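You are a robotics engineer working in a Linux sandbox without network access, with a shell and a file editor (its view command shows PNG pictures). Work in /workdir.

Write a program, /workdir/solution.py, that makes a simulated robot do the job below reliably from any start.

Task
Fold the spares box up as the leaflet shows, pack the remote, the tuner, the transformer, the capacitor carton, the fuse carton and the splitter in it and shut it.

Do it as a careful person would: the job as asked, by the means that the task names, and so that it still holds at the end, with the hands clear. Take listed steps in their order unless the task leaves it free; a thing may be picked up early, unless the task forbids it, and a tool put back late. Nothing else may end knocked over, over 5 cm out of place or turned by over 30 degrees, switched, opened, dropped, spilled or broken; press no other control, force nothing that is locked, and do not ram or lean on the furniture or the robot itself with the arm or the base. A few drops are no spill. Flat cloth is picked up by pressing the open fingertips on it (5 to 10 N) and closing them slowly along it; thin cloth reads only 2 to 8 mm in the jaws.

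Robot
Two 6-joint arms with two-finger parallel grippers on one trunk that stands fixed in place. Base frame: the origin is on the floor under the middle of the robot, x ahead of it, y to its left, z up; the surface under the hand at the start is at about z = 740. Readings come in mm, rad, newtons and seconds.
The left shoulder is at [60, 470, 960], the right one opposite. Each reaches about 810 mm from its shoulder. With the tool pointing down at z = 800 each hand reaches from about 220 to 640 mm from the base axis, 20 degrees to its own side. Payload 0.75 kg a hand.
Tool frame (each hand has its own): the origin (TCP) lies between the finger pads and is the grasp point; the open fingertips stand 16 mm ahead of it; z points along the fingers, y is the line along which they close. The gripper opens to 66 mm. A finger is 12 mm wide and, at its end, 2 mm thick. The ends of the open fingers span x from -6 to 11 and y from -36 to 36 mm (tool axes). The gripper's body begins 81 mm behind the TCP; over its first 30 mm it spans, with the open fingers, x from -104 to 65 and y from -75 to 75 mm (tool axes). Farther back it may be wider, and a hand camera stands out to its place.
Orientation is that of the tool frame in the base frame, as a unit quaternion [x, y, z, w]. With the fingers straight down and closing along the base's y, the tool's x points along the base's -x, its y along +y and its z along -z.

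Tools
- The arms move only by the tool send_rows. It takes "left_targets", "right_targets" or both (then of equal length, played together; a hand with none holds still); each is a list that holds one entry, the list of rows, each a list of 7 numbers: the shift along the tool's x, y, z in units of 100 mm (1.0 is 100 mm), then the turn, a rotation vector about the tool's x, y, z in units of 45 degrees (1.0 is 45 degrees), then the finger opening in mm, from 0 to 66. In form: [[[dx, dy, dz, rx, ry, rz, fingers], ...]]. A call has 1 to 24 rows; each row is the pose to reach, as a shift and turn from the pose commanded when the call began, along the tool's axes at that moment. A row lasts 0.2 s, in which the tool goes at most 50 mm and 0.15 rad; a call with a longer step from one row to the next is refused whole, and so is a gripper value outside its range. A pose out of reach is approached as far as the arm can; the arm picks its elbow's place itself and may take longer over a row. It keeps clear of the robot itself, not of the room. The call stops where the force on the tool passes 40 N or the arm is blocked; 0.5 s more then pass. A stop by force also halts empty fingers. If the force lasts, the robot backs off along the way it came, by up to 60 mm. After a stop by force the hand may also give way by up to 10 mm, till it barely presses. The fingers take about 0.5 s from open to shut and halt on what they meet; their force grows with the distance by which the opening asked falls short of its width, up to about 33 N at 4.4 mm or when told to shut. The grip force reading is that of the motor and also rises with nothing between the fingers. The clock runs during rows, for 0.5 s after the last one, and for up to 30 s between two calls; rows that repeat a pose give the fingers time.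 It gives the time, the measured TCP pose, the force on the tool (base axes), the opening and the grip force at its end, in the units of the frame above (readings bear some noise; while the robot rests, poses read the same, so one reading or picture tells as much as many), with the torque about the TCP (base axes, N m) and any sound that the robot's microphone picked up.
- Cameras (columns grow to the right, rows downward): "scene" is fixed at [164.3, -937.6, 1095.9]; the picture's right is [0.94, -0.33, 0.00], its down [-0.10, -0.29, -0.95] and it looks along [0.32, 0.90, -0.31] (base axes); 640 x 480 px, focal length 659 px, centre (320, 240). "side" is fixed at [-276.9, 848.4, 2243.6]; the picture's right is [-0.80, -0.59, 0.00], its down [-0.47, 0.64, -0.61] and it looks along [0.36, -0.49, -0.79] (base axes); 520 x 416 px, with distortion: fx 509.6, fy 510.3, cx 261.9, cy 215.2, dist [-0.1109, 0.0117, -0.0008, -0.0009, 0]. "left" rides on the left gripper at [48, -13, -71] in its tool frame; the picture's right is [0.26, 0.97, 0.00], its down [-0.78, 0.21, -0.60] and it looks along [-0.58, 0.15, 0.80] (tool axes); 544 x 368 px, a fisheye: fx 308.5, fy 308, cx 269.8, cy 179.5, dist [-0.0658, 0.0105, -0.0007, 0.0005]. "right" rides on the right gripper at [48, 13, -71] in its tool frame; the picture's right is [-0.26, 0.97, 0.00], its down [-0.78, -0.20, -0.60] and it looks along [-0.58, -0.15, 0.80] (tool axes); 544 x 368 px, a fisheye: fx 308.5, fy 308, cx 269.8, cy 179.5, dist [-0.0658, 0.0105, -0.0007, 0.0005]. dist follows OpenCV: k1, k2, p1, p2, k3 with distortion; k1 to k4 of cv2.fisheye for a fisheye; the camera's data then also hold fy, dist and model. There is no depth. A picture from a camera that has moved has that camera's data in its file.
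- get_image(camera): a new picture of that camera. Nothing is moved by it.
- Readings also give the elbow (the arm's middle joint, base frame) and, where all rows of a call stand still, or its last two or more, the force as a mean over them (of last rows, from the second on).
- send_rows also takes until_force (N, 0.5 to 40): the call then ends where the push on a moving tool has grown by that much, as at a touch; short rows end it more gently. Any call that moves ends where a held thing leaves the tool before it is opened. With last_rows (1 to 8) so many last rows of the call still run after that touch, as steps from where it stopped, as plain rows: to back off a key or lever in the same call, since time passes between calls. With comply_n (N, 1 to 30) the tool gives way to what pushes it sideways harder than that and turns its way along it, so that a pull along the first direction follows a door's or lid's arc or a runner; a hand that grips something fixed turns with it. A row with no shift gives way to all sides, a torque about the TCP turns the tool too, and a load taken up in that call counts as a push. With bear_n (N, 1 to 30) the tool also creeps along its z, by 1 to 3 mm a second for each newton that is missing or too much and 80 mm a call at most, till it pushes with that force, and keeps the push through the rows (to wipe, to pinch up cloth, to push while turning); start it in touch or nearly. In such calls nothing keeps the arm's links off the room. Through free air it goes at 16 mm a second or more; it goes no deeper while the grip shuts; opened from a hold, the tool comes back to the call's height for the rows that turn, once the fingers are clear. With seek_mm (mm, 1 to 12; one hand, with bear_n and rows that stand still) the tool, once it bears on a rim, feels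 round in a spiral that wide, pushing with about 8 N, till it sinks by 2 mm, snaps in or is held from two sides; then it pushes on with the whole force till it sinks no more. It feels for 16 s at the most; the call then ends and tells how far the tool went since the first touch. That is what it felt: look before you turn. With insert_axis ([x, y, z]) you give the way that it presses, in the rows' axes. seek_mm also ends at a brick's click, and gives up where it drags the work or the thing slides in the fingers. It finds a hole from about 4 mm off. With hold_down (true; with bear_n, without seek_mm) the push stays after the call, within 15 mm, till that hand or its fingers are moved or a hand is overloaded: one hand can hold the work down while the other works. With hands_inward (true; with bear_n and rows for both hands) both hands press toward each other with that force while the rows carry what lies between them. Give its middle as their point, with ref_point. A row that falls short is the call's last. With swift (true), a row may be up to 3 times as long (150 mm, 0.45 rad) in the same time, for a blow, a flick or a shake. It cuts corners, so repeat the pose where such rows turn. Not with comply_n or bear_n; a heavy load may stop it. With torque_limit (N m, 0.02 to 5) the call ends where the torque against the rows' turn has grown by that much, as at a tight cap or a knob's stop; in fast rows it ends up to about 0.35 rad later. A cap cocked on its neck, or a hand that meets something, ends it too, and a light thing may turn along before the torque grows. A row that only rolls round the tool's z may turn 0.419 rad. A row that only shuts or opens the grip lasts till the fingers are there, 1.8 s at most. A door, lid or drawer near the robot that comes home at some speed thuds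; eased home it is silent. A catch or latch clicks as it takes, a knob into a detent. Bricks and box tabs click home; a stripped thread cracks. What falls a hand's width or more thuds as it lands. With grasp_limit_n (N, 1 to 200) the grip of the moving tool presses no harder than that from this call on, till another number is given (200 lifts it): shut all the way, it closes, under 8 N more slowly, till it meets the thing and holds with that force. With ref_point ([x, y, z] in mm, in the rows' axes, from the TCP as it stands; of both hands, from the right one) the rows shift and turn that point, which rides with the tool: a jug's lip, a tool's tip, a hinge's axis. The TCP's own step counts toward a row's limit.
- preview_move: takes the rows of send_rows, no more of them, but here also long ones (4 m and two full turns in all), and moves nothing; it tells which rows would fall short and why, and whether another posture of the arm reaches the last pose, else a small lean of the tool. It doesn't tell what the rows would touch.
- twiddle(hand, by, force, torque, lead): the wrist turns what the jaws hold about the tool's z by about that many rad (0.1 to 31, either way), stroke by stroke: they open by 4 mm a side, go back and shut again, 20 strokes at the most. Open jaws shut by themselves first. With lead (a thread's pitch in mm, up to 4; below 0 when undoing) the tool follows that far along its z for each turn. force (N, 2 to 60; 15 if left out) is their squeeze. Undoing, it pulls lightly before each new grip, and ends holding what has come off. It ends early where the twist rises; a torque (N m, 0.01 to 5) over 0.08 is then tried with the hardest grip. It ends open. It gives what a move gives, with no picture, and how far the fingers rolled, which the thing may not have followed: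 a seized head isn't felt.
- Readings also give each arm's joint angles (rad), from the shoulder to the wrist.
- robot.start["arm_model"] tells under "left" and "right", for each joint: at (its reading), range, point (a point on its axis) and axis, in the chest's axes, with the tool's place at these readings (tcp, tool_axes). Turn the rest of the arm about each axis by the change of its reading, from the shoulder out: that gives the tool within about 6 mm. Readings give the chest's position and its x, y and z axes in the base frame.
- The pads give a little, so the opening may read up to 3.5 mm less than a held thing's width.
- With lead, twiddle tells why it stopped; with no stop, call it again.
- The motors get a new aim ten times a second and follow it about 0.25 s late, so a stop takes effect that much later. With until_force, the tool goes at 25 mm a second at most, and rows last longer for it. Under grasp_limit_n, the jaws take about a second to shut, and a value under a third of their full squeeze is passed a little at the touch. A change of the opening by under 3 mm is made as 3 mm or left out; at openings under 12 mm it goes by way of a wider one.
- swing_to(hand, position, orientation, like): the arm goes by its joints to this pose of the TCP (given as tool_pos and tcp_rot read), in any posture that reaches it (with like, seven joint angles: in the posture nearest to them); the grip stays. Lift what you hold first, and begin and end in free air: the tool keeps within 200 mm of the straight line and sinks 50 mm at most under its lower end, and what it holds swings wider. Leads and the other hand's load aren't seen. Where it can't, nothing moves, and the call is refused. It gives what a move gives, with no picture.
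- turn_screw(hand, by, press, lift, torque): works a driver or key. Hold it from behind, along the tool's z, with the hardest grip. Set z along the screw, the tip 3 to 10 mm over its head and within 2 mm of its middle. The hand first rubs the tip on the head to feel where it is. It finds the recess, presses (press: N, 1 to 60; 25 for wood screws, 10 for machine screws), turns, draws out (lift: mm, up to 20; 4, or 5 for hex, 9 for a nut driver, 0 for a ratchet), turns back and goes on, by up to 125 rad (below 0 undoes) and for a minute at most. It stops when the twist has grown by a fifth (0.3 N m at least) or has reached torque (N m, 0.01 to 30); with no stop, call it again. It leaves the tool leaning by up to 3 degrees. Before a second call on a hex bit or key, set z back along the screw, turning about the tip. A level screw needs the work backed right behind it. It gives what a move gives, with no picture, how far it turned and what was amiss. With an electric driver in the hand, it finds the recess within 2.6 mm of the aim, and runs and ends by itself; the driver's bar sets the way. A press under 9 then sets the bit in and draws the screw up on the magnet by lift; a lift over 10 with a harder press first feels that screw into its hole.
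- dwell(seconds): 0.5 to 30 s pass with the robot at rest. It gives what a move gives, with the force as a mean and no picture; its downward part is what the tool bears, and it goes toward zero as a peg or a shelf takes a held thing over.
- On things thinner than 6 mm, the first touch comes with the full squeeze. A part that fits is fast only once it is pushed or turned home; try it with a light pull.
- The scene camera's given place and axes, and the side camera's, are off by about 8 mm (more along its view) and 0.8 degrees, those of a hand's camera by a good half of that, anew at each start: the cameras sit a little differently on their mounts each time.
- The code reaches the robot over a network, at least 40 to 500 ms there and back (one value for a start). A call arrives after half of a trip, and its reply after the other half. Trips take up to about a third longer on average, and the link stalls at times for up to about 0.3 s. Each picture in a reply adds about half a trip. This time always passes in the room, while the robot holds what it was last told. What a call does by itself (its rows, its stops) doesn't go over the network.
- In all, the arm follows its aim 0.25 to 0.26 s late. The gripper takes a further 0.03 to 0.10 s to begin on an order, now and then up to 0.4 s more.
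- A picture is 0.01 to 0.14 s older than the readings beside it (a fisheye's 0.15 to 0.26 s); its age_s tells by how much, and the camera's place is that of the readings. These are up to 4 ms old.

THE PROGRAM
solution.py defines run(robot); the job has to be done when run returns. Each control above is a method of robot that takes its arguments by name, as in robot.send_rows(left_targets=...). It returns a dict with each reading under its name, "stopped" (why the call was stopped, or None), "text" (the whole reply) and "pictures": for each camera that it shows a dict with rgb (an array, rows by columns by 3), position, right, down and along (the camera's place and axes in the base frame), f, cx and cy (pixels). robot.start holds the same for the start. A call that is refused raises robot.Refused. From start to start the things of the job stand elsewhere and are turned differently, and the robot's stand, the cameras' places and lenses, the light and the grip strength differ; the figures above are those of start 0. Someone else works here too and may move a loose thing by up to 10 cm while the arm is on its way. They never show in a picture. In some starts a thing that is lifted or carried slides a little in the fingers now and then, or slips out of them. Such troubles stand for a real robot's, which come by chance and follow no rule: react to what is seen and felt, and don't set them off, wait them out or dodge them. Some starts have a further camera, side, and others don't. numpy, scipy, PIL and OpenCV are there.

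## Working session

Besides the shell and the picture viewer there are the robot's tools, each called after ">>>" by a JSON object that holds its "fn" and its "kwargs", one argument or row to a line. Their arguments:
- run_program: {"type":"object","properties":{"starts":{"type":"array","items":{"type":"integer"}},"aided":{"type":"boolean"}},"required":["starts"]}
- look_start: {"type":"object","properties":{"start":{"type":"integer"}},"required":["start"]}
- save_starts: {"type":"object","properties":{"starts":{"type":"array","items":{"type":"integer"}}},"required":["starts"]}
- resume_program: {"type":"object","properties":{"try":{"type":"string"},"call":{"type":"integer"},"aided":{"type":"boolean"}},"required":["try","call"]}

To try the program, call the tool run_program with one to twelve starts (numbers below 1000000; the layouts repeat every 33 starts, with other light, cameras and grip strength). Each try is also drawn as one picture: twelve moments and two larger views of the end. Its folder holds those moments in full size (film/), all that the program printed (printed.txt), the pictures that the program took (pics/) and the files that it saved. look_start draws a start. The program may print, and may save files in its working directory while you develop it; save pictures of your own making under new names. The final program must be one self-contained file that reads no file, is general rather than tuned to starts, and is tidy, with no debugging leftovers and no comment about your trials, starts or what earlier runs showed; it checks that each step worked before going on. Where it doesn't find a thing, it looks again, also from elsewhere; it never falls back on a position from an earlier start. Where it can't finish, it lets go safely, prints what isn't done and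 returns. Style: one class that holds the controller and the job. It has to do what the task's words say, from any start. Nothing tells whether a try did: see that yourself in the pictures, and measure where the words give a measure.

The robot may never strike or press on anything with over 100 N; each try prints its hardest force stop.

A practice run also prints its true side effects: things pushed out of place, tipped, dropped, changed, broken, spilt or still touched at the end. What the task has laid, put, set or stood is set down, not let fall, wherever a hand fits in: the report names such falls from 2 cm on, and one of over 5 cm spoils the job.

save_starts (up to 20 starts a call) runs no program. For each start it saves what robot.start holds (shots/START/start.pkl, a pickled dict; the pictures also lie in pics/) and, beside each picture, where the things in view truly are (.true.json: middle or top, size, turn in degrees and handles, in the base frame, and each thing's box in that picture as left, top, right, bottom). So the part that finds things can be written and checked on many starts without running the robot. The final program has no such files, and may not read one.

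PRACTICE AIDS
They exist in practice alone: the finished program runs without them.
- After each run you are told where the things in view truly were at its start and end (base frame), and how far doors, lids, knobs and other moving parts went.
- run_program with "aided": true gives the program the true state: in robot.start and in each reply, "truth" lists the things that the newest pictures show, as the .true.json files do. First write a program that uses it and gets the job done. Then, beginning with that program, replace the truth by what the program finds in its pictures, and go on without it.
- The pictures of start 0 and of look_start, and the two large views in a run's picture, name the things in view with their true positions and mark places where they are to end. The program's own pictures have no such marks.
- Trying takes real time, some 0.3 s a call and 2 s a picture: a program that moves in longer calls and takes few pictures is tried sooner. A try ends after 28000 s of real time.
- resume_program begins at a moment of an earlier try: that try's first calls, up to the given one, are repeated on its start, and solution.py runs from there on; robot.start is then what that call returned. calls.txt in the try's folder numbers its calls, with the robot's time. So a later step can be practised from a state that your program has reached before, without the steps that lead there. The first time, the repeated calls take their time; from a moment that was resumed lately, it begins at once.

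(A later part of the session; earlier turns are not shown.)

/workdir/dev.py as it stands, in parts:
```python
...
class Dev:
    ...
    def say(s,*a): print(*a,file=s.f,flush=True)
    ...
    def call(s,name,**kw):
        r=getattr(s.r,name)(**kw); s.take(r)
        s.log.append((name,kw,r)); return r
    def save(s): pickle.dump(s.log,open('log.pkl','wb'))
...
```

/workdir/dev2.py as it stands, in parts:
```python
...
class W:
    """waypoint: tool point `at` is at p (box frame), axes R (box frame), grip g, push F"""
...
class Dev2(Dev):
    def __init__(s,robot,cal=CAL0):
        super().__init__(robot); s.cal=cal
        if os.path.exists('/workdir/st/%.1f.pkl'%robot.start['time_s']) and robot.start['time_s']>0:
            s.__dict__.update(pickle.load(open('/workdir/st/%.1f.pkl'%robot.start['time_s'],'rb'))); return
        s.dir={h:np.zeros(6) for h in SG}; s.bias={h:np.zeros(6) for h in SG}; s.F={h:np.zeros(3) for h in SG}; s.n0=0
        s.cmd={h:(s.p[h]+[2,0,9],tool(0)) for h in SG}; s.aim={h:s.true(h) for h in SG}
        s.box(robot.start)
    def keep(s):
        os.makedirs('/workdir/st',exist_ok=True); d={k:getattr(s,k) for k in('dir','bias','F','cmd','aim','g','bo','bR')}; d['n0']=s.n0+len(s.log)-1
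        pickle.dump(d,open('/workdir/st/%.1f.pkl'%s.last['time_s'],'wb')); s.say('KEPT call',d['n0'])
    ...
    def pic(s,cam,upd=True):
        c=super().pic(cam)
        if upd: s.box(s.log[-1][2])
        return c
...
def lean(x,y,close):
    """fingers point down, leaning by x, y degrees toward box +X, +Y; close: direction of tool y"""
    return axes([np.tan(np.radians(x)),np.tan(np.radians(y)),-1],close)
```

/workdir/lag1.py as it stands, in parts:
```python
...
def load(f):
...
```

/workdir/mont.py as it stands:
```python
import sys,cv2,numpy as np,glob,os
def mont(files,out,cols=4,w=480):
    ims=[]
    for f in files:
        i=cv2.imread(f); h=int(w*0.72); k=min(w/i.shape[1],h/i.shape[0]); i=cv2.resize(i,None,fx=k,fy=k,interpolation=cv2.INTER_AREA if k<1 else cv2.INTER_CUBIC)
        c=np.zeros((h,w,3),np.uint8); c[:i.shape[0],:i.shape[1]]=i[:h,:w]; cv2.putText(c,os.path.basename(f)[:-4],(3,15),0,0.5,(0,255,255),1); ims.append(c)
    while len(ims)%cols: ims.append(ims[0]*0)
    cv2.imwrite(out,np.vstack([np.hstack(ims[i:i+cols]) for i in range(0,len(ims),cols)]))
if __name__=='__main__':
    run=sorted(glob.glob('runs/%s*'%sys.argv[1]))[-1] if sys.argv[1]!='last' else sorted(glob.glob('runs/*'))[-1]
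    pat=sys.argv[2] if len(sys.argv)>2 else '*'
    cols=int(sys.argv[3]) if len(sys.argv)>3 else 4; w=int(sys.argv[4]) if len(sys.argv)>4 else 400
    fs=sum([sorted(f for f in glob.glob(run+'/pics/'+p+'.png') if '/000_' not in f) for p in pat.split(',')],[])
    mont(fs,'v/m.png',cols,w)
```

View /workdir/v/m.png

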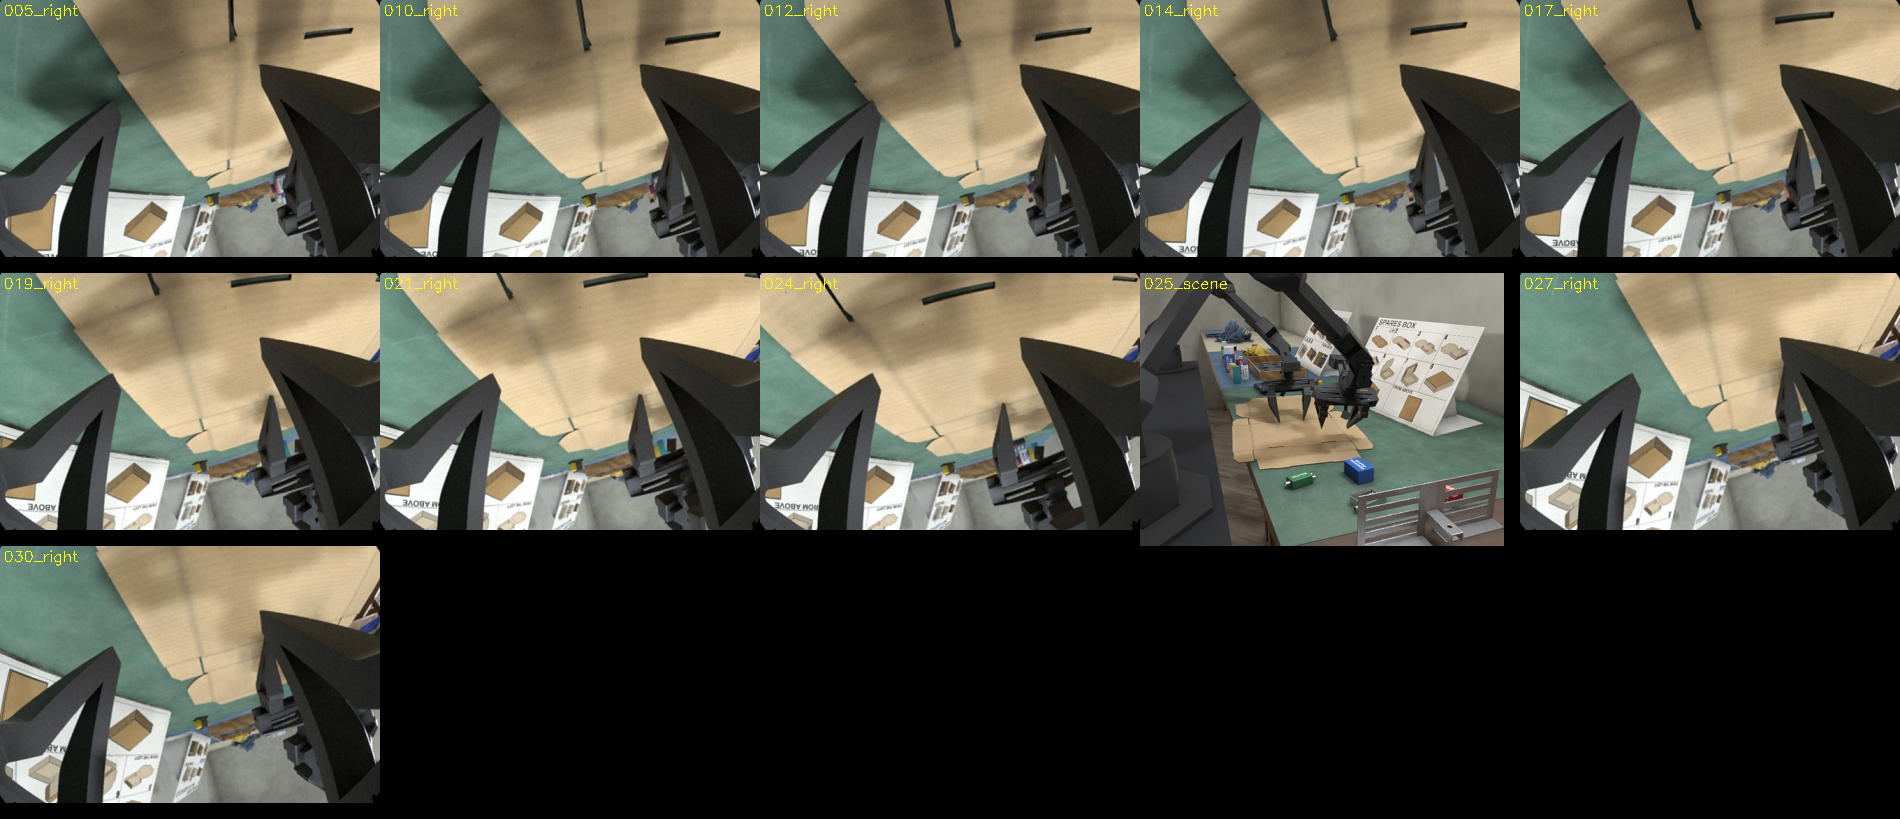

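```bash
cd /workdir; cat > solution.py <<'E'
import sys; sys.path.insert(0,'/workdir')
from dev2 import *
def run(robot):
    d=Dev2(robot)
    try: job(d)
    finally: d.save()
def job(d):
    for lx,ly,f,y in ((-10,30,8,-70),(-20,25,6,-110),(0,15,8,-110)):
        RR=lean(lx,ly,[-1,0,0]); a=(4.4,-33,16)
        if lx==0: RR=lean(-6,15,[-1,0,0])
        d.run(right=W([175,y,20],RR,at=a),learn=True)
        d.run(right=[W([172,y,1],F=[0,0,-3],at=a),W([164,y,1],F=[-1,0,-2],at=a),W([164,y,1],F=[-f,0,-1],at=a)],v=4,tag='slide')
        d.pic('right')
        for z in (2,4,7,12):
            d.run(right=W([164,y,z],F=[-f,0,0],at=a),v=1,tag='up%d'%z)
            d.pic('right')
        d.run(right=W([178,y,25],at=a))
E
ls st; python3 dry.py 0 $(ls st | sed 's/.pkl//')
```

```text
-1.0.pkl
7.3.pklTraceback (most recent call last):
  File "/workdir/dry.py", line 24, in <module>
    f=Fake(int(sys.argv[1]),float(sys.argv[2]) if len(sys.argv)>2 else None); os.chdir('/tmp'); import solution; solution.run(f); print('dry ok, s:',f.t)
                                                                                                                 ~~~~~~~~~~~~^^^
  File "/workdir/solution.py", line 5, in run
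    try: job(d)
         ~~~^^^
  File "/workdir/solution.py", line 11, in job
    d.run(right=W([175,y,20],RR,at=a),learn=True)
    ~~~~~^^^^^^^^^^^^^^^^^^^^^^^^^^^^^^^^^^^^^^^^
  File "/workdir/dev2.py", line 72, in run
    r=s.call('send_rows',**arg,**kw)
  File "/workdir/dev.py", line 23, in call
    r=getattr(s.r,name)(**kw); s.take(r)
  File "/workdir/dry.py", line 18, in send_rows
    s.c[h]=(p,R); q=ik(h,p,R); q=q-band(h,q)[0]; p,R=fk(h,q); n=len(kw[h+'_targets'][0])
                                   ~~~~^^^^^
  File "/workdir/dev2.py", line 10, in band
    p,R,e,w=fk(h,q,True); u=Rz(SG[h]*q[0])[:,0]; a,b,c=(e-sh(h))@u/300,(w-e)@u/300,(p-w)@u/300
            ~~^^^^^^^^^^
  File "/workdir/kin.py", line 12, in fk
    s=SG[h]; R=Rz(s*q[0]); e=sh(h)+R@Ry(q[1]+A1)@[0,0,L1]
                    ~^^^
TypeError: 'NoneType' object is not subscriptable
```

```bash
cd /workdir; rm st/-1.0.pkl; sed -i 's/(-20,25,6,-110),(0,15,8,-110)/(-15,35,12,-80),(0,25,8,-110)/; s/lean(-6,15/lean(-6,25/' solution.py; sed -i "s/^        os.makedirs('\/workdir\/st'/        if s.last['time_s']<0: return\n&/" dev2.py; python3 dry.py 0 7.3
```

```text
dry ok, s: 63.800000000000004
```

>>> {"fn": "resume_program", "kwargs": {
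  "try": "runs/007_start0",
  "call": 4,
  "aided": true
}}

```text
start 0: the program crashed; ended at 8 s after 1 calls; force stops 0; side effects: spares box is still touched; picture: runs/008_start0/film.png
truly, at the start (base frame, mm): spares box middle [394.0, -49.0, 741.0], turned -6.0 degrees; remote middle [394.0, 402.0, 749.0], turned -175.0 degrees; spares box inside top [394.0, -47.0, 743.0], turned -6.0 degrees; tuner middle [415.0, -426.0, 748.0], turned -163.0 degrees; transformer middle [597.0, 379.0, 756.0], turned -124.0 degrees; capacitor carton middle [445.0, -330.0, 755.0], turned 98.0 degrees; fuse carton middle [555.0, -458.0, 751.0], turned -68.0 degrees; splitter middle [327.0, -318.0, 750.0], turned 14.0 degrees; spares box inner wall middle [376.0, -218.0, 741.0], turned to 0.0 degrees (shut 90.0, open 0.0); spares box wall top middle [379.0, -191.0, 741.0], turned to -0.0 degrees (shut 90.0, open 0.0); spares box back wall middle [406.0, 66.0, 741.0], turned to -0.0 degrees (shut 90.0, open 0.0); spares box left back ear middle [266.0, 80.0, 741.0], turned to 0.0 degrees (shut 90.0, open 0.0); spares box front wall middle [382.0, -164.0, 741.0], turned to -0.0 degrees (shut 90.0, open 0.0); reflector screen middle [470.0, -563.0, 785.0], turned -90.0 degrees; spares box left side middle [254.0, -34.0, 741.0], turned to 0.0 degrees (shut 90.0, open 0.0); spares box right front ear middle [522.0, -180.0, 741.0], turned to -0.0 degrees (shut 90.0, open 0.0)
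truly, at the end (base frame, mm): spares box middle [395.0, -51.0, 741.0], turned -6.0 degrees; remote middle [394.0, 402.0, 749.0], turned -175.0 degrees; spares box inside top [395.0, -50.0, 743.0], turned -6.0 degrees; tuner middle [415.0, -426.0, 748.0], turned -163.0 degrees; transformer middle [597.0, 379.0, 756.0], turned -124.0 degrees; capacitor carton middle [445.0, -330.0, 755.0], turned 98.0 degrees; fuse carton middle [555.0, -458.0, 751.0], turned -68.0 degrees; splitter middle [327.0, -318.0, 750.0], turned 14.0 degrees; spares box back wall middle [407.0, 64.0, 742.0], turned to 0.1 degrees (shut 90.0, open 0.0); spares box right front ear middle [523.0, -182.0, 742.0], turned to -0.0 degrees (shut 90.0, open 0.0); spares box right side middle [535.0, -66.0, 741.0], turned to 0.0 degrees (shut 90.0, open 0.0); spares box left back ear middle [267.0, 78.0, 742.0], turned to 0.0 degrees (shut 90.0, open 0.0); spares box right back ear middle [546.0, 49.0, 742.0], turned to 0.1 degrees (shut 90.0, open 0.0); spares box lid middle [418.0, 174.0, 742.0], turned to -0.1 degrees (shut 90.0, open 0.0); spares box front wall middle [383.0, -166.0, 742.0], turned to -0.0 degrees (shut 90.0, open 0.0); spares box wall top middle [380.0, -194.0, 742.0], turned to -0.0 degrees (shut 90.0, open 0.0)
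truly, parts that move: spares box inner wall turns from 90 (shut) to 0 (open) degrees: 0 at the start, 0 to 0 on the way, 0 at the end; spares box wall top turns from 90 (shut) to 0 (open) degrees: -0 at the start, -0 to -0 on the way, -0 at the end; spares box back wall turns from 90 (shut) to 0 (open) degrees: -0 at the start, -0 to 0.1 on the way, 0.1 at the end; spares box left back ear turns from 90 (shut) to 0 (open) degrees: 0 at the start, 0 to 0 on the way, 0 at the end; spares box front wall turns from 90 (shut) to 0 (open) degrees: -0 at the start, -0 to -0 on the way, -0 at the end; spares box left side turns from 90 (shut) to 0 (open) degrees: 0 at the start, 0 to 0 on the way, 0 at the end; spares box right front ear turns from 90 (shut) to 0 (open) degrees: -0 at the start, -0 to -0 on the way, -0 at the end; spares box right side turns from 90 (shut) to 0 (open) degrees: 0 at the start, 0 to 0 on the way, 0 at the end
Traceback (most recent call last):
  File "solution.py", line 5, in run
    try: job(d)
         ~~~^^^
  File "solution.py", line 11, in job
    d.run(right=W([175,y,20],RR,at=a),learn=True)
    ~~~~~^^^^^^^^^^^^^^^^^^^^^^^^^^^^^^^^^^^^^^^^
  File "/workdir/dev2.py", line 73, in run
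    r=s.call('send_rows',**arg,**kw)
  File "/workdir/dev.py", line 23, in call
    r=getattr(s.r,name)(**kw); s.take(r)
Refused: row 1 steps farther than a row can; nothing moved
```

```bash
cd /workdir; ./lg | sed 's/ \(bW\|lbe\|rbe\|l\|fW\|Wt\|ls\|iW\|lfe\)=-\?0//g'
```

```text
(no output)
```

```bash
cd /workdir; python3 - <<'E'
s=open('dev2.py').read()
a=s.index("        if os.path.exists('/workdir/st"); b=s.index("        s.dir={h")
s=s[:a]+'''        if robot.start['time_s']>0:
            t=robot.start['time_s']; f=max((float(f[:-4]),f) for f in os.listdir('/workdir/st') if float(f[:-4])<=t+.01)[1]; s.say('state',f,t)
            s.__dict__.update(pickle.load(open('/workdir/st/'+f,'rb'))); return
'''+s[b:]
open('dev2.py','w').write(s)
E
```

```text
(no output)
```

>>> {"fn": "resume_program", "kwargs": {
  "try": "runs/007_start0",
  "call": 4,
  "aided": true
}}

```text
start 0: the program ran to its end; ended at 54 s after 36 calls; force stops 0; side effects: spares box is still touched; picture: runs/009_start0/film.png
truly, at the start (base frame, mm): spares box middle [394.0, -49.0, 741.0], turned -6.0 degrees; remote middle [394.0, 402.0, 749.0], turned -175.0 degrees; spares box inside top [394.0, -47.0, 743.0], turned -6.0 degrees; tuner middle [415.0, -426.0, 748.0], turned -163.0 degrees; transformer middle [597.0, 379.0, 756.0], turned -124.0 degrees; capacitor carton middle [445.0, -330.0, 755.0], turned 98.0 degrees; fuse carton middle [555.0, -458.0, 751.0], turned -68.0 degrees; splitter middle [327.0, -318.0, 750.0], turned 14.0 degrees; spares box inner wall middle [376.0, -218.0, 741.0], turned to 0.0 degrees (shut 90.0, open 0.0); spares box wall top middle [379.0, -191.0, 741.0], turned to -0.0 degrees (shut 90.0, open 0.0); spares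 box back wall middle [406.0, 66.0, 741.0], turned to -0.0 degrees (shut 90.0, open 0.0); spares box left back ear middle [266.0, 80.0, 741.0], turned to 0.0 degrees (shut 90.0, open 0.0); spares box front wall middle [382.0, -164.0, 741.0], turned to -0.0 degrees (shut 90.0, open 0.0); reflector screen middle [470.0, -563.0, 785.0], turned -90.0 degrees; spares box left side middle [254.0, -34.0, 741.0], turned to 0.0 degrees (shut 90.0, open 0.0); spares box right front ear middle [522.0, -180.0, 741.0], turned to -0.0 degrees (shut 90.0, open 0.0)
truly, at the end (base frame, mm): spares box middle [379.0, -59.0, 741.0], turned -12.0 degrees; remote middle [394.0, 402.0, 749.0], turned -175.0 degrees; spares box inside top [379.0, -57.0, 743.0], turned -12.0 degrees; tuner middle [415.0, -426.0, 748.0], turned -163.0 degrees; transformer middle [597.0, 379.0, 756.0], turned -124.0 degrees; capacitor carton middle [445.0, -330.0, 755.0], turned 98.0 degrees; fuse carton middle [555.0, -458.0, 751.0], turned -68.0 degrees; splitter middle [327.0, -318.0, 750.0], turned 14.0 degrees; spares box back wall middle [404.0, 54.0, 741.0], turned to 0.1 degrees (shut 90.0, open 0.0); spares box right front ear middle [491.0, -204.0, 742.0], turned to -0.0 degrees (shut 90.0, open 0.0); spares box right side middle [516.0, -89.0, 741.0], turned to 0.0 degrees (shut 90.0, open 0.0); spares box left back ear middle [267.0, 84.0, 742.0], turned to 0.8 degrees (shut 90.0, open 0.0); spares box right back ear middle [541.0, 23.0, 742.0], turned to 0.5 degrees (shut 90.0, open 0.0); spares box lid middle [428.0, 162.0, 742.0], turned to -0.1 degrees (shut 90.0, open 0.0); spares box front wall middle [354.0, -172.0, 742.0], turned to 0.1 degrees (shut 90.0, open 0.0); spares box wall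 top middle [348.0, -199.0, 742.0], turned to 0.0 degrees (shut 90.0, open 0.0)
truly, parts that move: spares box inner wall turns from 90 (shut) to 0 (open) degrees: 0 at the start, 0 to 0 on the way, -0 at the end; spares box wall top turns from 90 (shut) to 0 (open) degrees: -0 at the start, -0 to -0 on the way, 0 at the end; spares box back wall turns from 90 (shut) to 0 (open) degrees: -0 at the start, -0 to 0.7 on the way, 0.1 at the end; spares box left back ear turns from 90 (shut) to 0 (open) degrees: 0 at the start, 0 to 0.8 on the way, 0.8 at the end; spares box front wall turns from 90 (shut) to 0 (open) degrees: -0 at the start, -0 to 0.1 on the way, 0.1 at the end; spares box left side turns from 90 (shut) to 0 (open) degrees: 0 at the start, 0 to 0.1 on the way, 0.1 at the end; spares box right front ear turns from 90 (shut) to 0 (open) degrees: -0 at the start, -0.1 to -0 on the way, -0 at the end; spares box right side turns from 90 (shut) to 0 (open) degrees: 0 at the start, 0 to 5 on the way, 0 at the end
```

```bash
cd /workdir; ./lg | sed 's/ \(bW\|lbe\|rbe\|l\|fW\|Wt\|ls\|iW\|lfe\)=-\?0//g'
```

```text
state 7.3.pkl 7.7
5 r at [174.5 -68.8 21. ] err [-0.5 1.2 1. ] F [4.6 1.8 -1.4] g 65.9 
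6 slide r at [165.2 -72.9 2.6] err [1.2 -2.9 1.6] F [8.2 0.6 -1.8] g 65.9 
3 pic right box=[395, -52, 741.0],-6,0 rfe=-0 rs=0
8 up2 r at [163.4 -73.5 1.5] err [-0.6 -3.5 -0.5] F [9. 1.3 -1.5] g 65.9 
5 pic right box=[394, -53, 741.0],-6,0 rfe=-0 rs=0
10 up4 r at [162.9 -74.3 2.5] err [-1.1 -4.3 -1.5] F [8.9 2.1 -2.2] g 65.9 
7 pic right box=[393, -53, 741.0],-7,0 rfe=-0 rs=1
12 up7 r at [161.8 -75.2 4.1] err [-2.2 -5.2 -2.9] F [9.5 2. -2.6] g 65.9 
9 pic right box=[391, -54, 741.0],-8,0 rfe=-0 rs=3
14 up12 r at [162.1 -75.2 8.1] err [-1.9 -5.2 -3.9] F [8.7 2.4 -3.3] g 65.9 
11 pic right box=[389, -56, 743.0],-9,1 bW=1 rfe=-0 rs=5 lbe=1
16 r at [177.8 -70. 26.4] err [-0.2 -0. 1.4] F [-0.2 0.9 -1. ] g 65.9 
17 r at [175.6 -83.1 19.1] err [0.6 -3.1 -0.9] F [0.5 -0.5 1.4] g 65.9 
18 slide r at [163.4 -80.9 2.5] err [-0.6 -0.9 1.5] F [11.6 0.9 -0.5] g 65.9 
15 pic right box=[388, -56, 741.0],-9,0 rfe=-0 rs=0 lbe=1
20 up2 r at [162.6 -80.7 2.7] err [-1.4 -0.7 0.7] F [8.8 0.9 -2. ] g 65.9 
17 pic right box=[386, -57, 741.0],-10,0 rfe=-0 rs=0 lbe=1
22 up4 r at [158. -78.7 2.3] err [-6. 1.3 -1.7] F [9.1 2. -2.2] g 65.9 
19 pic right box=[381, -58, 741.0],-11,0 rfe=0 rs=0 lbe=1
24 up7 r at [150.6 -75. 5.3] err [-13.4 5. -1.7] F [3.8 1.3 0.1] g 65.9 
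21 pic right box=[380, -59, 741.0],-12,0 rfe=0 rs=0 lbe=1
26 up12 r at [144.6 -72.9 6.5] err [-19.4 7.1 -5.5] F [3.4 2.6 -1.6] g 65.9 
23 pic right box=[380, -59, 741.0],-12,0 rfe=0 rs=0 lbe=1
28 r at [177.2 -79.1 24.5] err [-0.8 0.9 -0.5] F [-2.3 -2. 0.8] g 65.9 
29 r at [173.7 -106.5 20.2] err [-1.3 3.5 0.2] F [2.2 2.7 -1.4] g 65.9 
30 slide r at [161.9 -111.6 0.9] err [-2.1 -1.6 -0.1] F [7.5 0.6 -1. ] g 65.9 
27 pic right box=[380, -59, 741.0],-12,0 rfe=0 rs=0 lbe=1
32 up2 r at [161.2 -113.2 0.6] err [-2.8 -3.2 -1.4] F [5.9 -0.2 -1.6] g 65.9 
29 pic right box=[379, -59, 741.0],-12,0 rfe=0 rs=0 lbe=1
34 up4 r at [162.1 -112.8 2.5] err [-1.9 -2.8 -1.5] F [7.4 1.1 -2.2] g 65.9 
31 pic right box=[379, -59, 741.0],-12,0 rfe=0 rs=0 lbe=1
36 up7 r at [153.5 -108.9 4.5] err [-10.5 1.1 -2.5] F [2.6 1.5 -2.1] g 65.9 
33 pic right box=[379, -59, 741.0],-12,0 rfe=-0 rs=0 lbe=1
38 up12 r at [148.9 -107.6 5.8] err [-15.1 2.4 -6.2] F [1.9 1. -2.7] g 65.9 
35 pic right box=[379, -59, 741.0],-12,0 rfe=-0 rs=0 lbe=1
40 r at [180. -111.9 24.5] err [2. -1.9 -0.5] F [-0.2 -1. 0.3] g 65.9 
```

```bash
cd /workdir; python3 -c "
import pickle,numpy as np
L=pickle.load(open('runs/009_start0/log.pkl','rb'))
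for i,(n,k,r) in enumerate(L):
    if 'left_tool_pos' in r and i<24: print(i,r['left_tool_pos'],r['left_wrist_force'],r['left_opening'],r['right_opening'])
    if i==11: print([(t['name'][11:],t['centre'],t.get('now')) for t in r['truth'] if 'centre' in t])
"; python3 mont.py last '*' 5 380
```

```text
0 [408.1, 31.0, 766.1] [-5.5, 8.5, 17.9] 65.3 65.6
1 [408.2, 30.7, 766.2] [-6.2, 8.5, 16.9] 65.3 65.9
2 [408.3, 29.9, 766.2] [-4.9, 6.0, 16.4] 65.3 65.9
4 [408.1, 29.1, 766.5] [-2.9, 5.3, 15.5] 65.6 65.9
6 [407.7, 28.1, 766.5] [-3.2, 4.4, 15.8] 65.6 65.9
8 [406.8, 26.9, 766.6] [-2.2, 2.7, 15.4] 65.9 65.9
10 [406.0, 25.9, 766.6] [-2.7, 2.5, 14.0] 65.9 65.9
[('', [389.0, -56.0, 743.0], None), ('', [394.0, 402.0, 749.0], None), ('', [415.0, -426.0, 748.0], None), ('', [597.0, 379.0, 756.0], None), ('arton', [445.0, -330.0, 755.0], None), ('', [555.0, -458.0, 751.0], None), ('', [327.0, -318.0, 750.0], None), ('back wall', [406.0, 59.0, 741.0], 0.7), ('right front ear', [510.0, -193.0, 746.0], -0.0), ('right side', [528.0, -77.0, 745.0], 5.0), ('front wall', [372.0, -170.0, 744.0], -0.0), ('left back ear', [267.0, 79.0, 742.0], 0.7), ('right back ear', [545.0, 37.0, 743.0], 0.3), ('lid', [422.0, 168.0, 742.0], -0.1), ('wall top', [368.0, -197.0, 744.0], -0.0)]
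12 [406.0, 25.8, 766.4] [-3.7, 4.6, 14.5] 65.9 65.9
13 [406.0, 25.7, 766.4] [-3.1, 5.4, 14.8] 65.9 65.9
14 [405.4, 25.2, 766.4] [-3.7, 4.2, 15.1] 65.9 65.9
16 [404.8, 24.8, 766.3] [-2.7, 2.6, 15.4] 65.9 65.9
18 [403.0, 22.9, 766.4] [-3.8, 2.9, 13.0] 65.9 65.9
20 [402.1, 22.4, 766.5] [-3.3, 2.4, 13.1] 65.9 65.9
22 [402.2, 22.4, 766.5] [-3.7, 2.5, 14.6] 65.9 65.9
```

View /workdir/v/m.png

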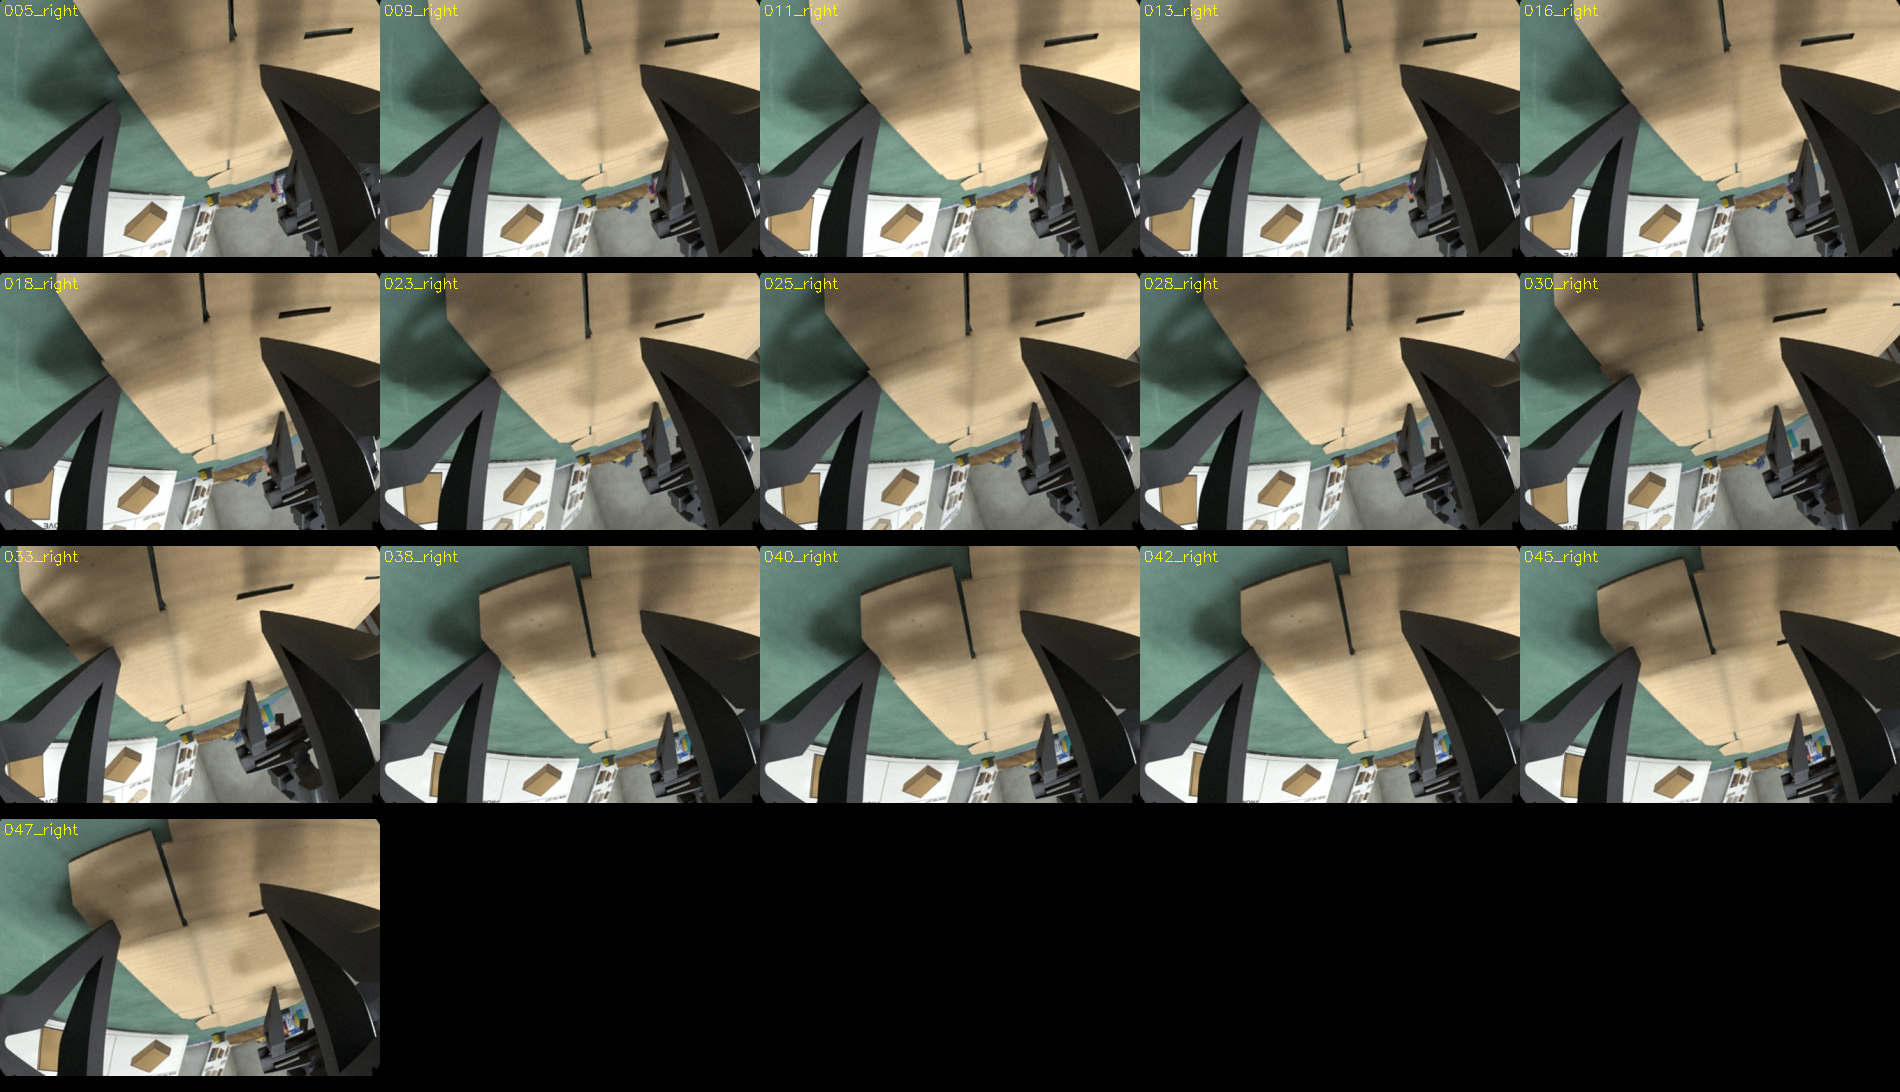

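```bash
cd /workdir; cat > solution.py <<'E'
import sys; sys.path.insert(0,'/workdir')
from dev2 import *
def run(robot):
    d=Dev2(robot)
    try: job(d)
    finally: d.save()
def job(d):
    a=(9.3,0,16); y=-30
    d.run(left=W([0,140,80]),right=W([136,y,25],lean(-3,30,[-1,0,0]),at=a),learn=True)
    d.run(right=W([135,y,8],at=a),learn=True,v=8)
    d.run(right=W([135,y,1.5],F=[0,0,-12],at=a),v=3,tag='down'); d.pic('right')
    d.run(right=W(None,g=0,F=[0,0,-12],at=a),grasp_limit_n=7,hold=5,tag='shut'); d.pic('right')
    A=np.array([164.5-d.last['right_opening'],2.6])
    for th in (4,8,14,22,32,42):
        t=np.radians(th); B=np.array([116.5+48*np.cos(t),1+48*np.sin(t)]); M=(A+B)/2; l=np.degrees(np.arctan2(*(B-A)[::-1]))
        R=Ry(-np.radians(l))@lean(0,30,[-1,0,0])
        d.run(right=W([M[0],y,M[1]],R,F=[0,0,-12],at=a),w=.03,tag='th%d'%th); d.pic('right',False)
    d.pic('scene')
    d.run(right=W([M[0]+8,y,M[1]+15],g=66,at=a),tag='open'); d.run(right=W([M[0]+8,y,M[1]+60],at=a)); d.pic('right'); d.call('dwell',seconds=5); d.pic('right')
E
python3 dry.py 0 7.3; sed -i "s/| sed 's/| sed -E 's\/ [a-zW]+=-?0\\\\b\/\/g' | sed 's/" lg; cat lg
```

```text
dry ok, s: 47.4
#!/bin/bash
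d=$(ls -d runs/${1:-*}* | tail -1); [ -z "$1" ] && d=$(ls -d runs/* | tail -1); cut -c1-${W:-190} $d/log.txt | sed -E 's/ [a-zW]+=-?0\b//g' | sed 's/\[ */[/g; s/  */ /g; s/\.0,/,/g'
```

>>> {"fn": "resume_program", "kwargs": {
  "try": "runs/007_start0",
  "call": 4,
  "aided": true
}}

```text
start 0: the program crashed; ended at 37 s after 20 calls; force stops 0; side effects: spares box is still touched; picture: runs/010_start0/film.png
truly, at the start (base frame, mm): spares box middle [394.0, -49.0, 741.0], turned -6.0 degrees; remote middle [394.0, 402.0, 749.0], turned -175.0 degrees; spares box inside top [394.0, -47.0, 743.0], turned -6.0 degrees; tuner middle [415.0, -426.0, 748.0], turned -163.0 degrees; transformer middle [597.0, 379.0, 756.0], turned -124.0 degrees; capacitor carton middle [445.0, -330.0, 755.0], turned 98.0 degrees; fuse carton middle [555.0, -458.0, 751.0], turned -68.0 degrees; splitter middle [327.0, -318.0, 750.0], turned 14.0 degrees; spares box inner wall middle [376.0, -218.0, 741.0], turned to 0.0 degrees (shut 90.0, open 0.0); spares box wall top middle [379.0, -191.0, 741.0], turned to -0.0 degrees (shut 90.0, open 0.0); spares box back wall middle [406.0, 66.0, 741.0], turned to -0.0 degrees (shut 90.0, open 0.0); spares box left back ear middle [266.0, 80.0, 741.0], turned to 0.0 degrees (shut 90.0, open 0.0); spares box front wall middle [382.0, -164.0, 741.0], turned to -0.0 degrees (shut 90.0, open 0.0); reflector screen middle [470.0, -563.0, 785.0], turned -90.0 degrees; spares box left side middle [254.0, -34.0, 741.0], turned to 0.0 degrees (shut 90.0, open 0.0); spares box right front ear middle [522.0, -180.0, 741.0], turned to -0.0 degrees (shut 90.0, open 0.0)
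truly, at the end (base frame, mm): spares box middle [400.0, -56.0, 741.0], turned -6.0 degrees; remote middle [394.0, 402.0, 749.0], turned -175.0 degrees; spares box inside top [400.0, -54.0, 743.0], turned -6.0 degrees; tuner middle [415.0, -426.0, 748.0], turned -163.0 degrees; transformer middle [597.0, 379.0, 756.0], turned -124.0 degrees; capacitor carton middle [445.0, -330.0, 755.0], turned 98.0 degrees; fuse carton middle [555.0, -458.0, 751.0], turned -68.0 degrees; splitter middle [327.0, -318.0, 750.0], turned 14.0 degrees; spares box right side middle [540.0, -70.0, 742.0], turned to 1.1 degrees (shut 90.0, open 0.0); spares box right front ear middle [528.0, -187.0, 742.0], turned to 0.0 degrees (shut 90.0, open 0.0); spares box back wall middle [412.0, 59.0, 741.0], turned to 0.0 degrees (shut 90.0, open 0.0); spares box lid middle [423.0, 169.0, 741.0], turned to -0.0 degrees (shut 90.0, open 0.0); spares box front wall middle [389.0, -171.0, 742.0], turned to 0.0 degrees (shut 90.0, open 0.0); spares box wall top middle [386.0, -198.0, 742.0], turned to -0.0 degrees (shut 90.0, open 0.0); spares box right back ear middle [552.0, 45.0, 742.0], turned to 0.1 degrees (shut 90.0, open 0.0); spares box inner wall middle [383.0, -225.0, 742.0], turned to -0.0 degrees (shut 90.0, open 0.0)
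truly, parts that move: spares box inner wall turns from 90 (shut) to 0 (open) degrees: 0 at the start, 0 to 0 on the way, -0 at the end; spares box wall top turns from 90 (shut) to 0 (open) degrees: -0 at the start, -0 to -0 on the way, -0 at the end; spares box back wall turns from 90 (shut) to 0 (open) degrees: -0 at the start, -0 to 0.1 on the way, 0 at the end; spares box left back ear turns from 90 (shut) to 0 (open) degrees: 0 at the start, 0 to 0 on the way, 0 at the end; spares box front wall turns from 90 (shut) to 0 (open) degrees: -0 at the start, -0 to 0.1 on the way, 0 at the end; spares box left side turns from 90 (shut) to 0 (open) degrees: 0 at the start, 0 to 0 on the way, 0 at the end; spares box right front ear turns from 90 (shut) to 0 (open) degrees: -0 at the start, -0 to -0 on the way, 0 at the end; spares box right side turns from 90 (shut) to 0 (open) degrees: 0 at the start, 0 to 1.1 on the way, 1.1 at the end
Traceback (most recent call last):
  File "solution.py", line 5, in run
    try: job(d)
         ~~~^^^
  File "solution.py", line 19, in job
    d.run(right=W([M[0]+8,y,M[1]+15],g=66,at=a),tag='open'); d.run(right=W([M[0]+8,y,M[1]+60],at=a)); d.pic('right'); d.call('dwell',seconds=5); d.pic('right')
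    ~~~~~^^^^^^^^^^^^^^^^^^^^^^^^^^^^^^^^^^^^^^^^^^^^^^^^^^
  File "/workdir/dev2.py", line 74, in run
    r=s.call('send_rows',**arg,**kw)
  File "/workdir/dev.py", line 23, in call
    r=getattr(s.r,name)(**kw); s.take(r)
Refused: row 1 steps farther than a row can; nothing moved
```

```bash
cd /workdir; ./lg; python3 mont.py last '*' 6 320
```

```text
state 7.3.pkl 7.7
5 l at [-0.8 139.4 78.7] err [-0.8 -0.6 -1.3] F [2.4 -3. -2.1] g 65.9 
5 r at [135.2 -27.1 28.5] err [-0.8 2.9 3.5] F [1.7 0.5 -2.3] g 65.9 
6 r at [132.4 -29.8 4.5] err [-2.6 0.2 -3.5] F [0.2 0.1 0.5] g 65.9 
7 down r at [132.8 -30.1 0.4] err [-2.2 -0.1 -1.1] F [-6.3 -4.9 11.8] g 65.9 
4 pic right box=[393, -49, 741.0],-6,0
9 shut r at [135.7 -31.3 0.4] err [-1.5 0.5 -1.1] F [-3. -2.7 13.2] g 62.1 
6 pic right box=[394, -48, 741.0],-6,0
11 th4 r at [132.3 -34.5 2.6] err [-1.1 -4.5 -0.9] F [0.7 1.2 7.1] g 47.5 
8 pic right box=[393, -49, 741.0],-6,0 rs=1
13 th8 r at [127.6 -32.4 2.4] err [-5.6 -2.4 -2.8] F [-1. -0. 6.7] g 17.8 
10 pic right box=[401, -50, 741.0],-5,0 rs=1
15 th14 r at [126.6 -31.7 1.8] err [-6.1 -1.7 -5.8] F [3.7 4.1 1.9] g 0.0 
12 pic right box=[405, -50, 741.0],-5,0 rs=1
17 th22 r at [126.5 -33.7 1.7] err [-5.2 -3.7 -9.1] F [3.1 2.4 -0.7] g 0.0 
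14 pic right box=[404, -52, 741.0],-5,0 rs=1
19 th32 r at [123.6 -35. 2.6] err [-6.2 -5. -11.9] F [2. 2.5 0.7] g 0.0 
16 pic right box=[403, -53, 741.0],-5,0 rs=1
21 th42 r at [120.2 -39.6 4.2] err [-7. -9.6 -13.7] F [2.6 2. -0.9] g 0.0 right hand out of reach, approached as far as the arm can: row 5 (row 5: the arm can't take that pose from 
18 pic right box=[400, -56, 741.0],-6,0 rs=1
19 pic scene box=[400, -56, 741.0],-6,0 rs=1
```

View /workdir/v/m.png

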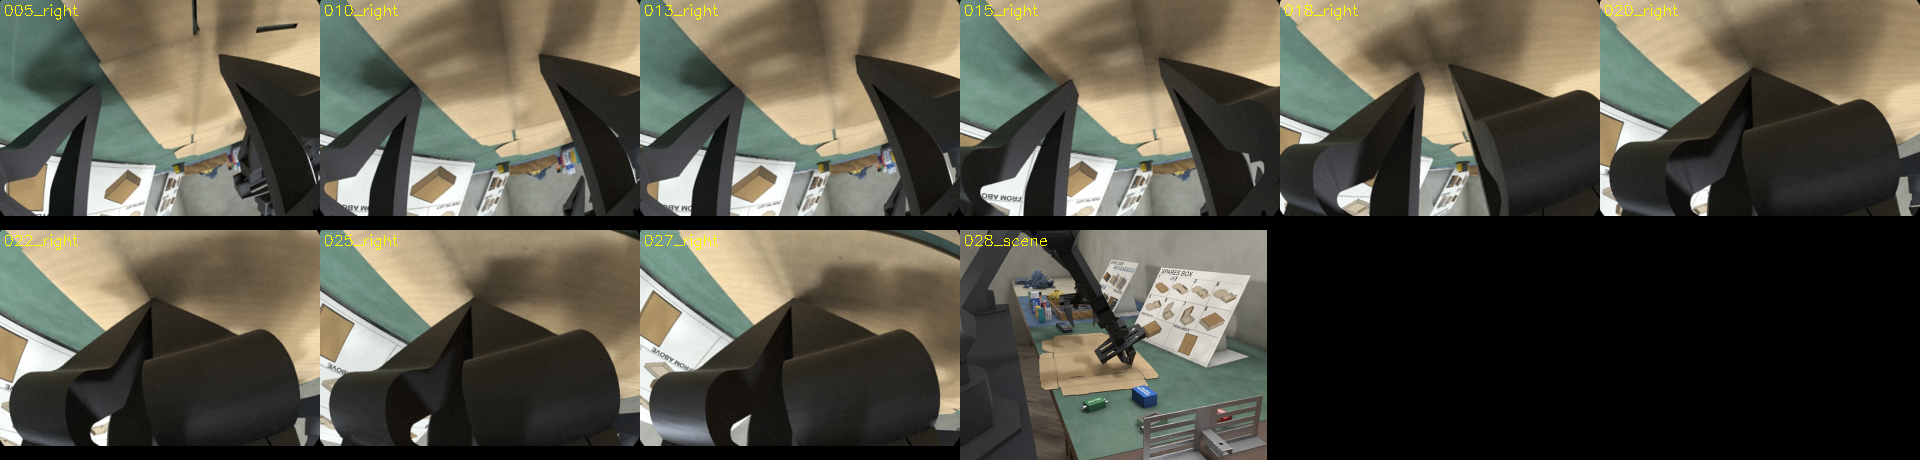

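```bash
cd /workdir; cat > solution.py <<'E'
import sys; sys.path.insert(0,'/workdir')
from dev2 import *
def run(robot):
    d=Dev2(robot)
    try: job(d)
    finally: d.save()
def job(d):
    d.run(left=W([0,140,80]))
    for ty,G,FZ in ((3,12,15),(15,12,15),(3,20,20),(15,20,20)):
        a=(9.3,0,16); y=-60; R0=lean(0,ty,[-1,0,0])
        d.run(right=W([135,y,25],Ry(np.radians(3.5))@R0,66,at=a),learn=True)
        d.run(right=W([135,y,8],at=a),learn=True,v=4)
        d.run(right=[W([135,y,1.5],F=[0,0,-FZ],at=a)],v=3,tag='down')
        d.run(right=W(None,g=0,F=[0,0,-FZ],at=a),grasp_limit_n=G,hold=1,tag='shut')
        A=np.array([164.5-d.last['right_opening'],3]); P=[]
        for th in (2,4,7,10,14,18,22,26):
            t=np.radians(th); B=np.array([116.5+48*np.cos(t),.5+48*np.sin(t)]); M=(A+B)/2; l=np.degrees(np.arctan2(*(B-A)[::-1]))
            P.append(W([M[0],y,M[1]],Ry(-np.radians(l))@R0,F=[0,0,-FZ],at=a))
        d.run(right=P,w=.06,tag='lift'); d.pic('right',False)
        d.run(right=W([M[0]+4,y,M[1]+15],g=66,at=a),tag='open'); d.run(right=W([M[0]+8,y,M[1]+50],at=a)); d.pic('right')
E
python3 dry.py 0 7.3
```

```text
Traceback (most recent call last):
  File "/workdir/dry.py", line 24, in <module>
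    f=Fake(int(sys.argv[1]),float(sys.argv[2]) if len(sys.argv)>2 else None); os.chdir('/tmp'); import solution; solution.run(f); print('dry ok, s:',f.t)
                                                                                                                 ~~~~~~~~~~~~^^^
  File "/workdir/solution.py", line 5, in run
    try: job(d)
         ~~~^^^
  File "/workdir/solution.py", line 20, in job
    d.run(right=W([M[0]+4,y,M[1]+15],g=66,at=a),tag='open'); d.run(right=W([M[0]+8,y,M[1]+50],at=a)); d.pic('right')
    ~~~~~^^^^^^^^^^^^^^^^^^^^^^^^^^^^^^^^^^^^^^^^^^^^^^^^^^
  File "/workdir/dev2.py", line 74, in run
    r=s.call('send_rows',**arg,**kw)
  File "/workdir/dev.py", line 23, in call
    r=getattr(s.r,name)(**kw); s.take(r)
  File "/workdir/dry.py", line 17, in send_rows
    assert np.linalg.norm(p-pp)<50 and np.linalg.norm(rv(Rp.T@R))<.15,'step'; pp,Rp=p,R
           ^^^^^^^^^^^^^^^^^^^^^^^^^^^^^^^^^^^^^^^^^^^^^^^^^^^^^^^^^^
AssertionError: step
```

>>> {"fn": "resume_program", "kwargs": {
  "try": "runs/007_start0",
  "call": 4,
  "aided": true
}}

```text
start 0: the program crashed; ended at 66 s after 26 calls; force stops 0; side effects: spares box right side is still touched; picture: runs/011_start0/film.png
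truly, at the start (base frame, mm): spares box middle [394.0, -49.0, 741.0], turned -6.0 degrees; remote middle [394.0, 402.0, 749.0], turned -175.0 degrees; spares box inside top [394.0, -47.0, 743.0], turned -6.0 degrees; tuner middle [415.0, -426.0, 748.0], turned -163.0 degrees; transformer middle [597.0, 379.0, 756.0], turned -124.0 degrees; capacitor carton middle [445.0, -330.0, 755.0], turned 98.0 degrees; fuse carton middle [555.0, -458.0, 751.0], turned -68.0 degrees; splitter middle [327.0, -318.0, 750.0], turned 14.0 degrees; spares box inner wall middle [376.0, -218.0, 741.0], turned to 0.0 degrees (shut 90.0, open 0.0); spares box wall top middle [379.0, -191.0, 741.0], turned to -0.0 degrees (shut 90.0, open 0.0); spares box back wall middle [406.0, 66.0, 741.0], turned to -0.0 degrees (shut 90.0, open 0.0); spares box left back ear middle [266.0, 80.0, 741.0], turned to 0.0 degrees (shut 90.0, open 0.0); spares box front wall middle [382.0, -164.0, 741.0], turned to -0.0 degrees (shut 90.0, open 0.0); reflector screen middle [470.0, -563.0, 785.0], turned -90.0 degrees; spares box left side middle [254.0, -34.0, 741.0], turned to 0.0 degrees (shut 90.0, open 0.0); spares box right front ear middle [522.0, -180.0, 741.0], turned to -0.0 degrees (shut 90.0, open 0.0)
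truly, at the end (base frame, mm): spares box middle [378.0, -44.0, 741.0], turned -8.0 degrees; remote middle [394.0, 402.0, 749.0], turned -175.0 degrees; spares box inside top [379.0, -43.0, 743.0], turned -8.0 degrees; tuner middle [415.0, -426.0, 748.0], turned -163.0 degrees; transformer middle [597.0, 379.0, 756.0], turned -124.0 degrees; capacitor carton middle [445.0, -330.0, 755.0], turned 98.0 degrees; fuse carton middle [555.0, -458.0, 751.0], turned -68.0 degrees; splitter middle [327.0, -318.0, 750.0], turned 14.0 degrees; spares box right side middle [518.0, -65.0, 742.0], turned to 2.1 degrees (shut 90.0, open 0.0); spares box right front ear middle [500.0, -181.0, 743.0], turned to 0.3 degrees (shut 90.0, open 0.0); spares box back wall middle [395.0, 70.0, 741.0], turned to -0.0 degrees (shut 90.0, open 0.0); spares box lid middle [412.0, 180.0, 741.0], turned to 0.0 degrees (shut 90.0, open 0.0); spares box front wall middle [361.0, -159.0, 742.0], turned to 0.2 degrees (shut 90.0, open 0.0); spares box wall top middle [357.0, -186.0, 742.0], turned to -0.0 degrees (shut 90.0, open 0.0); spares box inner wall middle [353.0, -212.0, 742.0], turned to -0.0 degrees (shut 90.0, open 0.0); spares box right back ear middle [534.0, 49.0, 742.0], turned to 0.1 degrees (shut 90.0, open 0.0)
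truly, parts that move: spares box inner wall turns from 90 (shut) to 0 (open) degrees: 0 at the start, 0 to 0 on the way, -0 at the end; spares box wall top turns from 90 (shut) to 0 (open) degrees: -0 at the start, -0 to -0 on the way, -0 at the end; spares box back wall turns from 90 (shut) to 0 (open) degrees: -0 at the start, -0 to 0.1 on the way, -0 at the end; spares box left back ear turns from 90 (shut) to 0 (open) degrees: 0 at the start, 0 to 0 on the way, 0 at the end; spares box front wall turns from 90 (shut) to 0 (open) degrees: -0 at the start, -0 to 0.2 on the way, 0.2 at the end; spares box left side turns from 90 (shut) to 0 (open) degrees: 0 at the start, 0 to 0 on the way, 0 at the end; spares box right front ear turns from 90 (shut) to 0 (open) degrees: -0 at the start, -0 to 0.3 on the way, 0.3 at the end; spares box right side turns from 90 (shut) to 0 (open) degrees: 0 at the start, 0 to 2.1 on the way, 2.1 at the end
Traceback (most recent call last):
  File "solution.py", line 5, in run
    try: job(d)
         ~~~^^^
  File "solution.py", line 20, in job
    d.run(right=W([M[0]+4,y,M[1]+15],g=66,at=a),tag='open'); d.run(right=W([M[0]+8,y,M[1]+50],at=a)); d.pic('right')
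    ~~~~~^^^^^^^^^^^^^^^^^^^^^^^^^^^^^^^^^^^^^^^^^^^^^^^^^^
  File "/workdir/dev2.py", line 74, in run
    r=s.call('send_rows',**arg,**kw)
  File "/workdir/dev.py", line 23, in call
    r=getattr(s.r,name)(**kw); s.take(r)
Refused: row 1 steps farther than a row can; nothing moved
```

```bash
cd /workdir; ./lg | grep 'pic\|down\|shut\|lift'; python3 mont.py last '*' 5 380
```

```text
8 down r at [131.1 -62. 0.3] err [-3.9 -2. -1.2] F [-5.2 -4.9 17.3] g 65.1 
9 shut r at [138.1 -61.8 -0.3] err [3.1 -1.8 -1.8] F [1.3 -0.6 13.9] g 50.2 
10 lift r at [130.1 -63.6 5.4] err [-6.8 -3.6 -6.8] F [-0.2 1.4 3.9] g 22.4 
7 pic right box=[394, -51, 741.0],-6,0
10 pic right box=[389, -49, 742.0],-7,0
17 down r at [134.6 -63.2 0.5] err [-0.4 -3.2 -1. ] F [-3.3 -4.2 15.4] g 64.8 
18 shut r at [139.7 -63.3 -0.1] err [4.7 -3.3 -1.6] F [6. 1.5 12.2] g 53.5 
19 lift r at [126.2 -63.6 3.3] err [-9.2 -3.6 -9. ] F [1.4 0.3 -0.2] g 5.7 
16 pic right box=[389, -50, 742.0],-6,0 rs=1
19 pic right box=[378, -43, 742.0],-9,0 rs=1
26 down r at [135.4 -62.3 -0.1] err [0.4 -2.3 -1.6] F [-2.2 -0.2 17.7] g 65.6 
27 shut r at [139.4 -63.2 -0.5] err [4.4 -3.2 -2. ] F [1.9 1.1 15.7] g 45.9 
28 lift r at [129.7 -65.6 2.8] err [-9.4 -5.6 -9.5] F [-0.8 -1. 1.4] g 0.0 
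25 pic right box=[378, -44, 741.0],-8,0 rs=2
```

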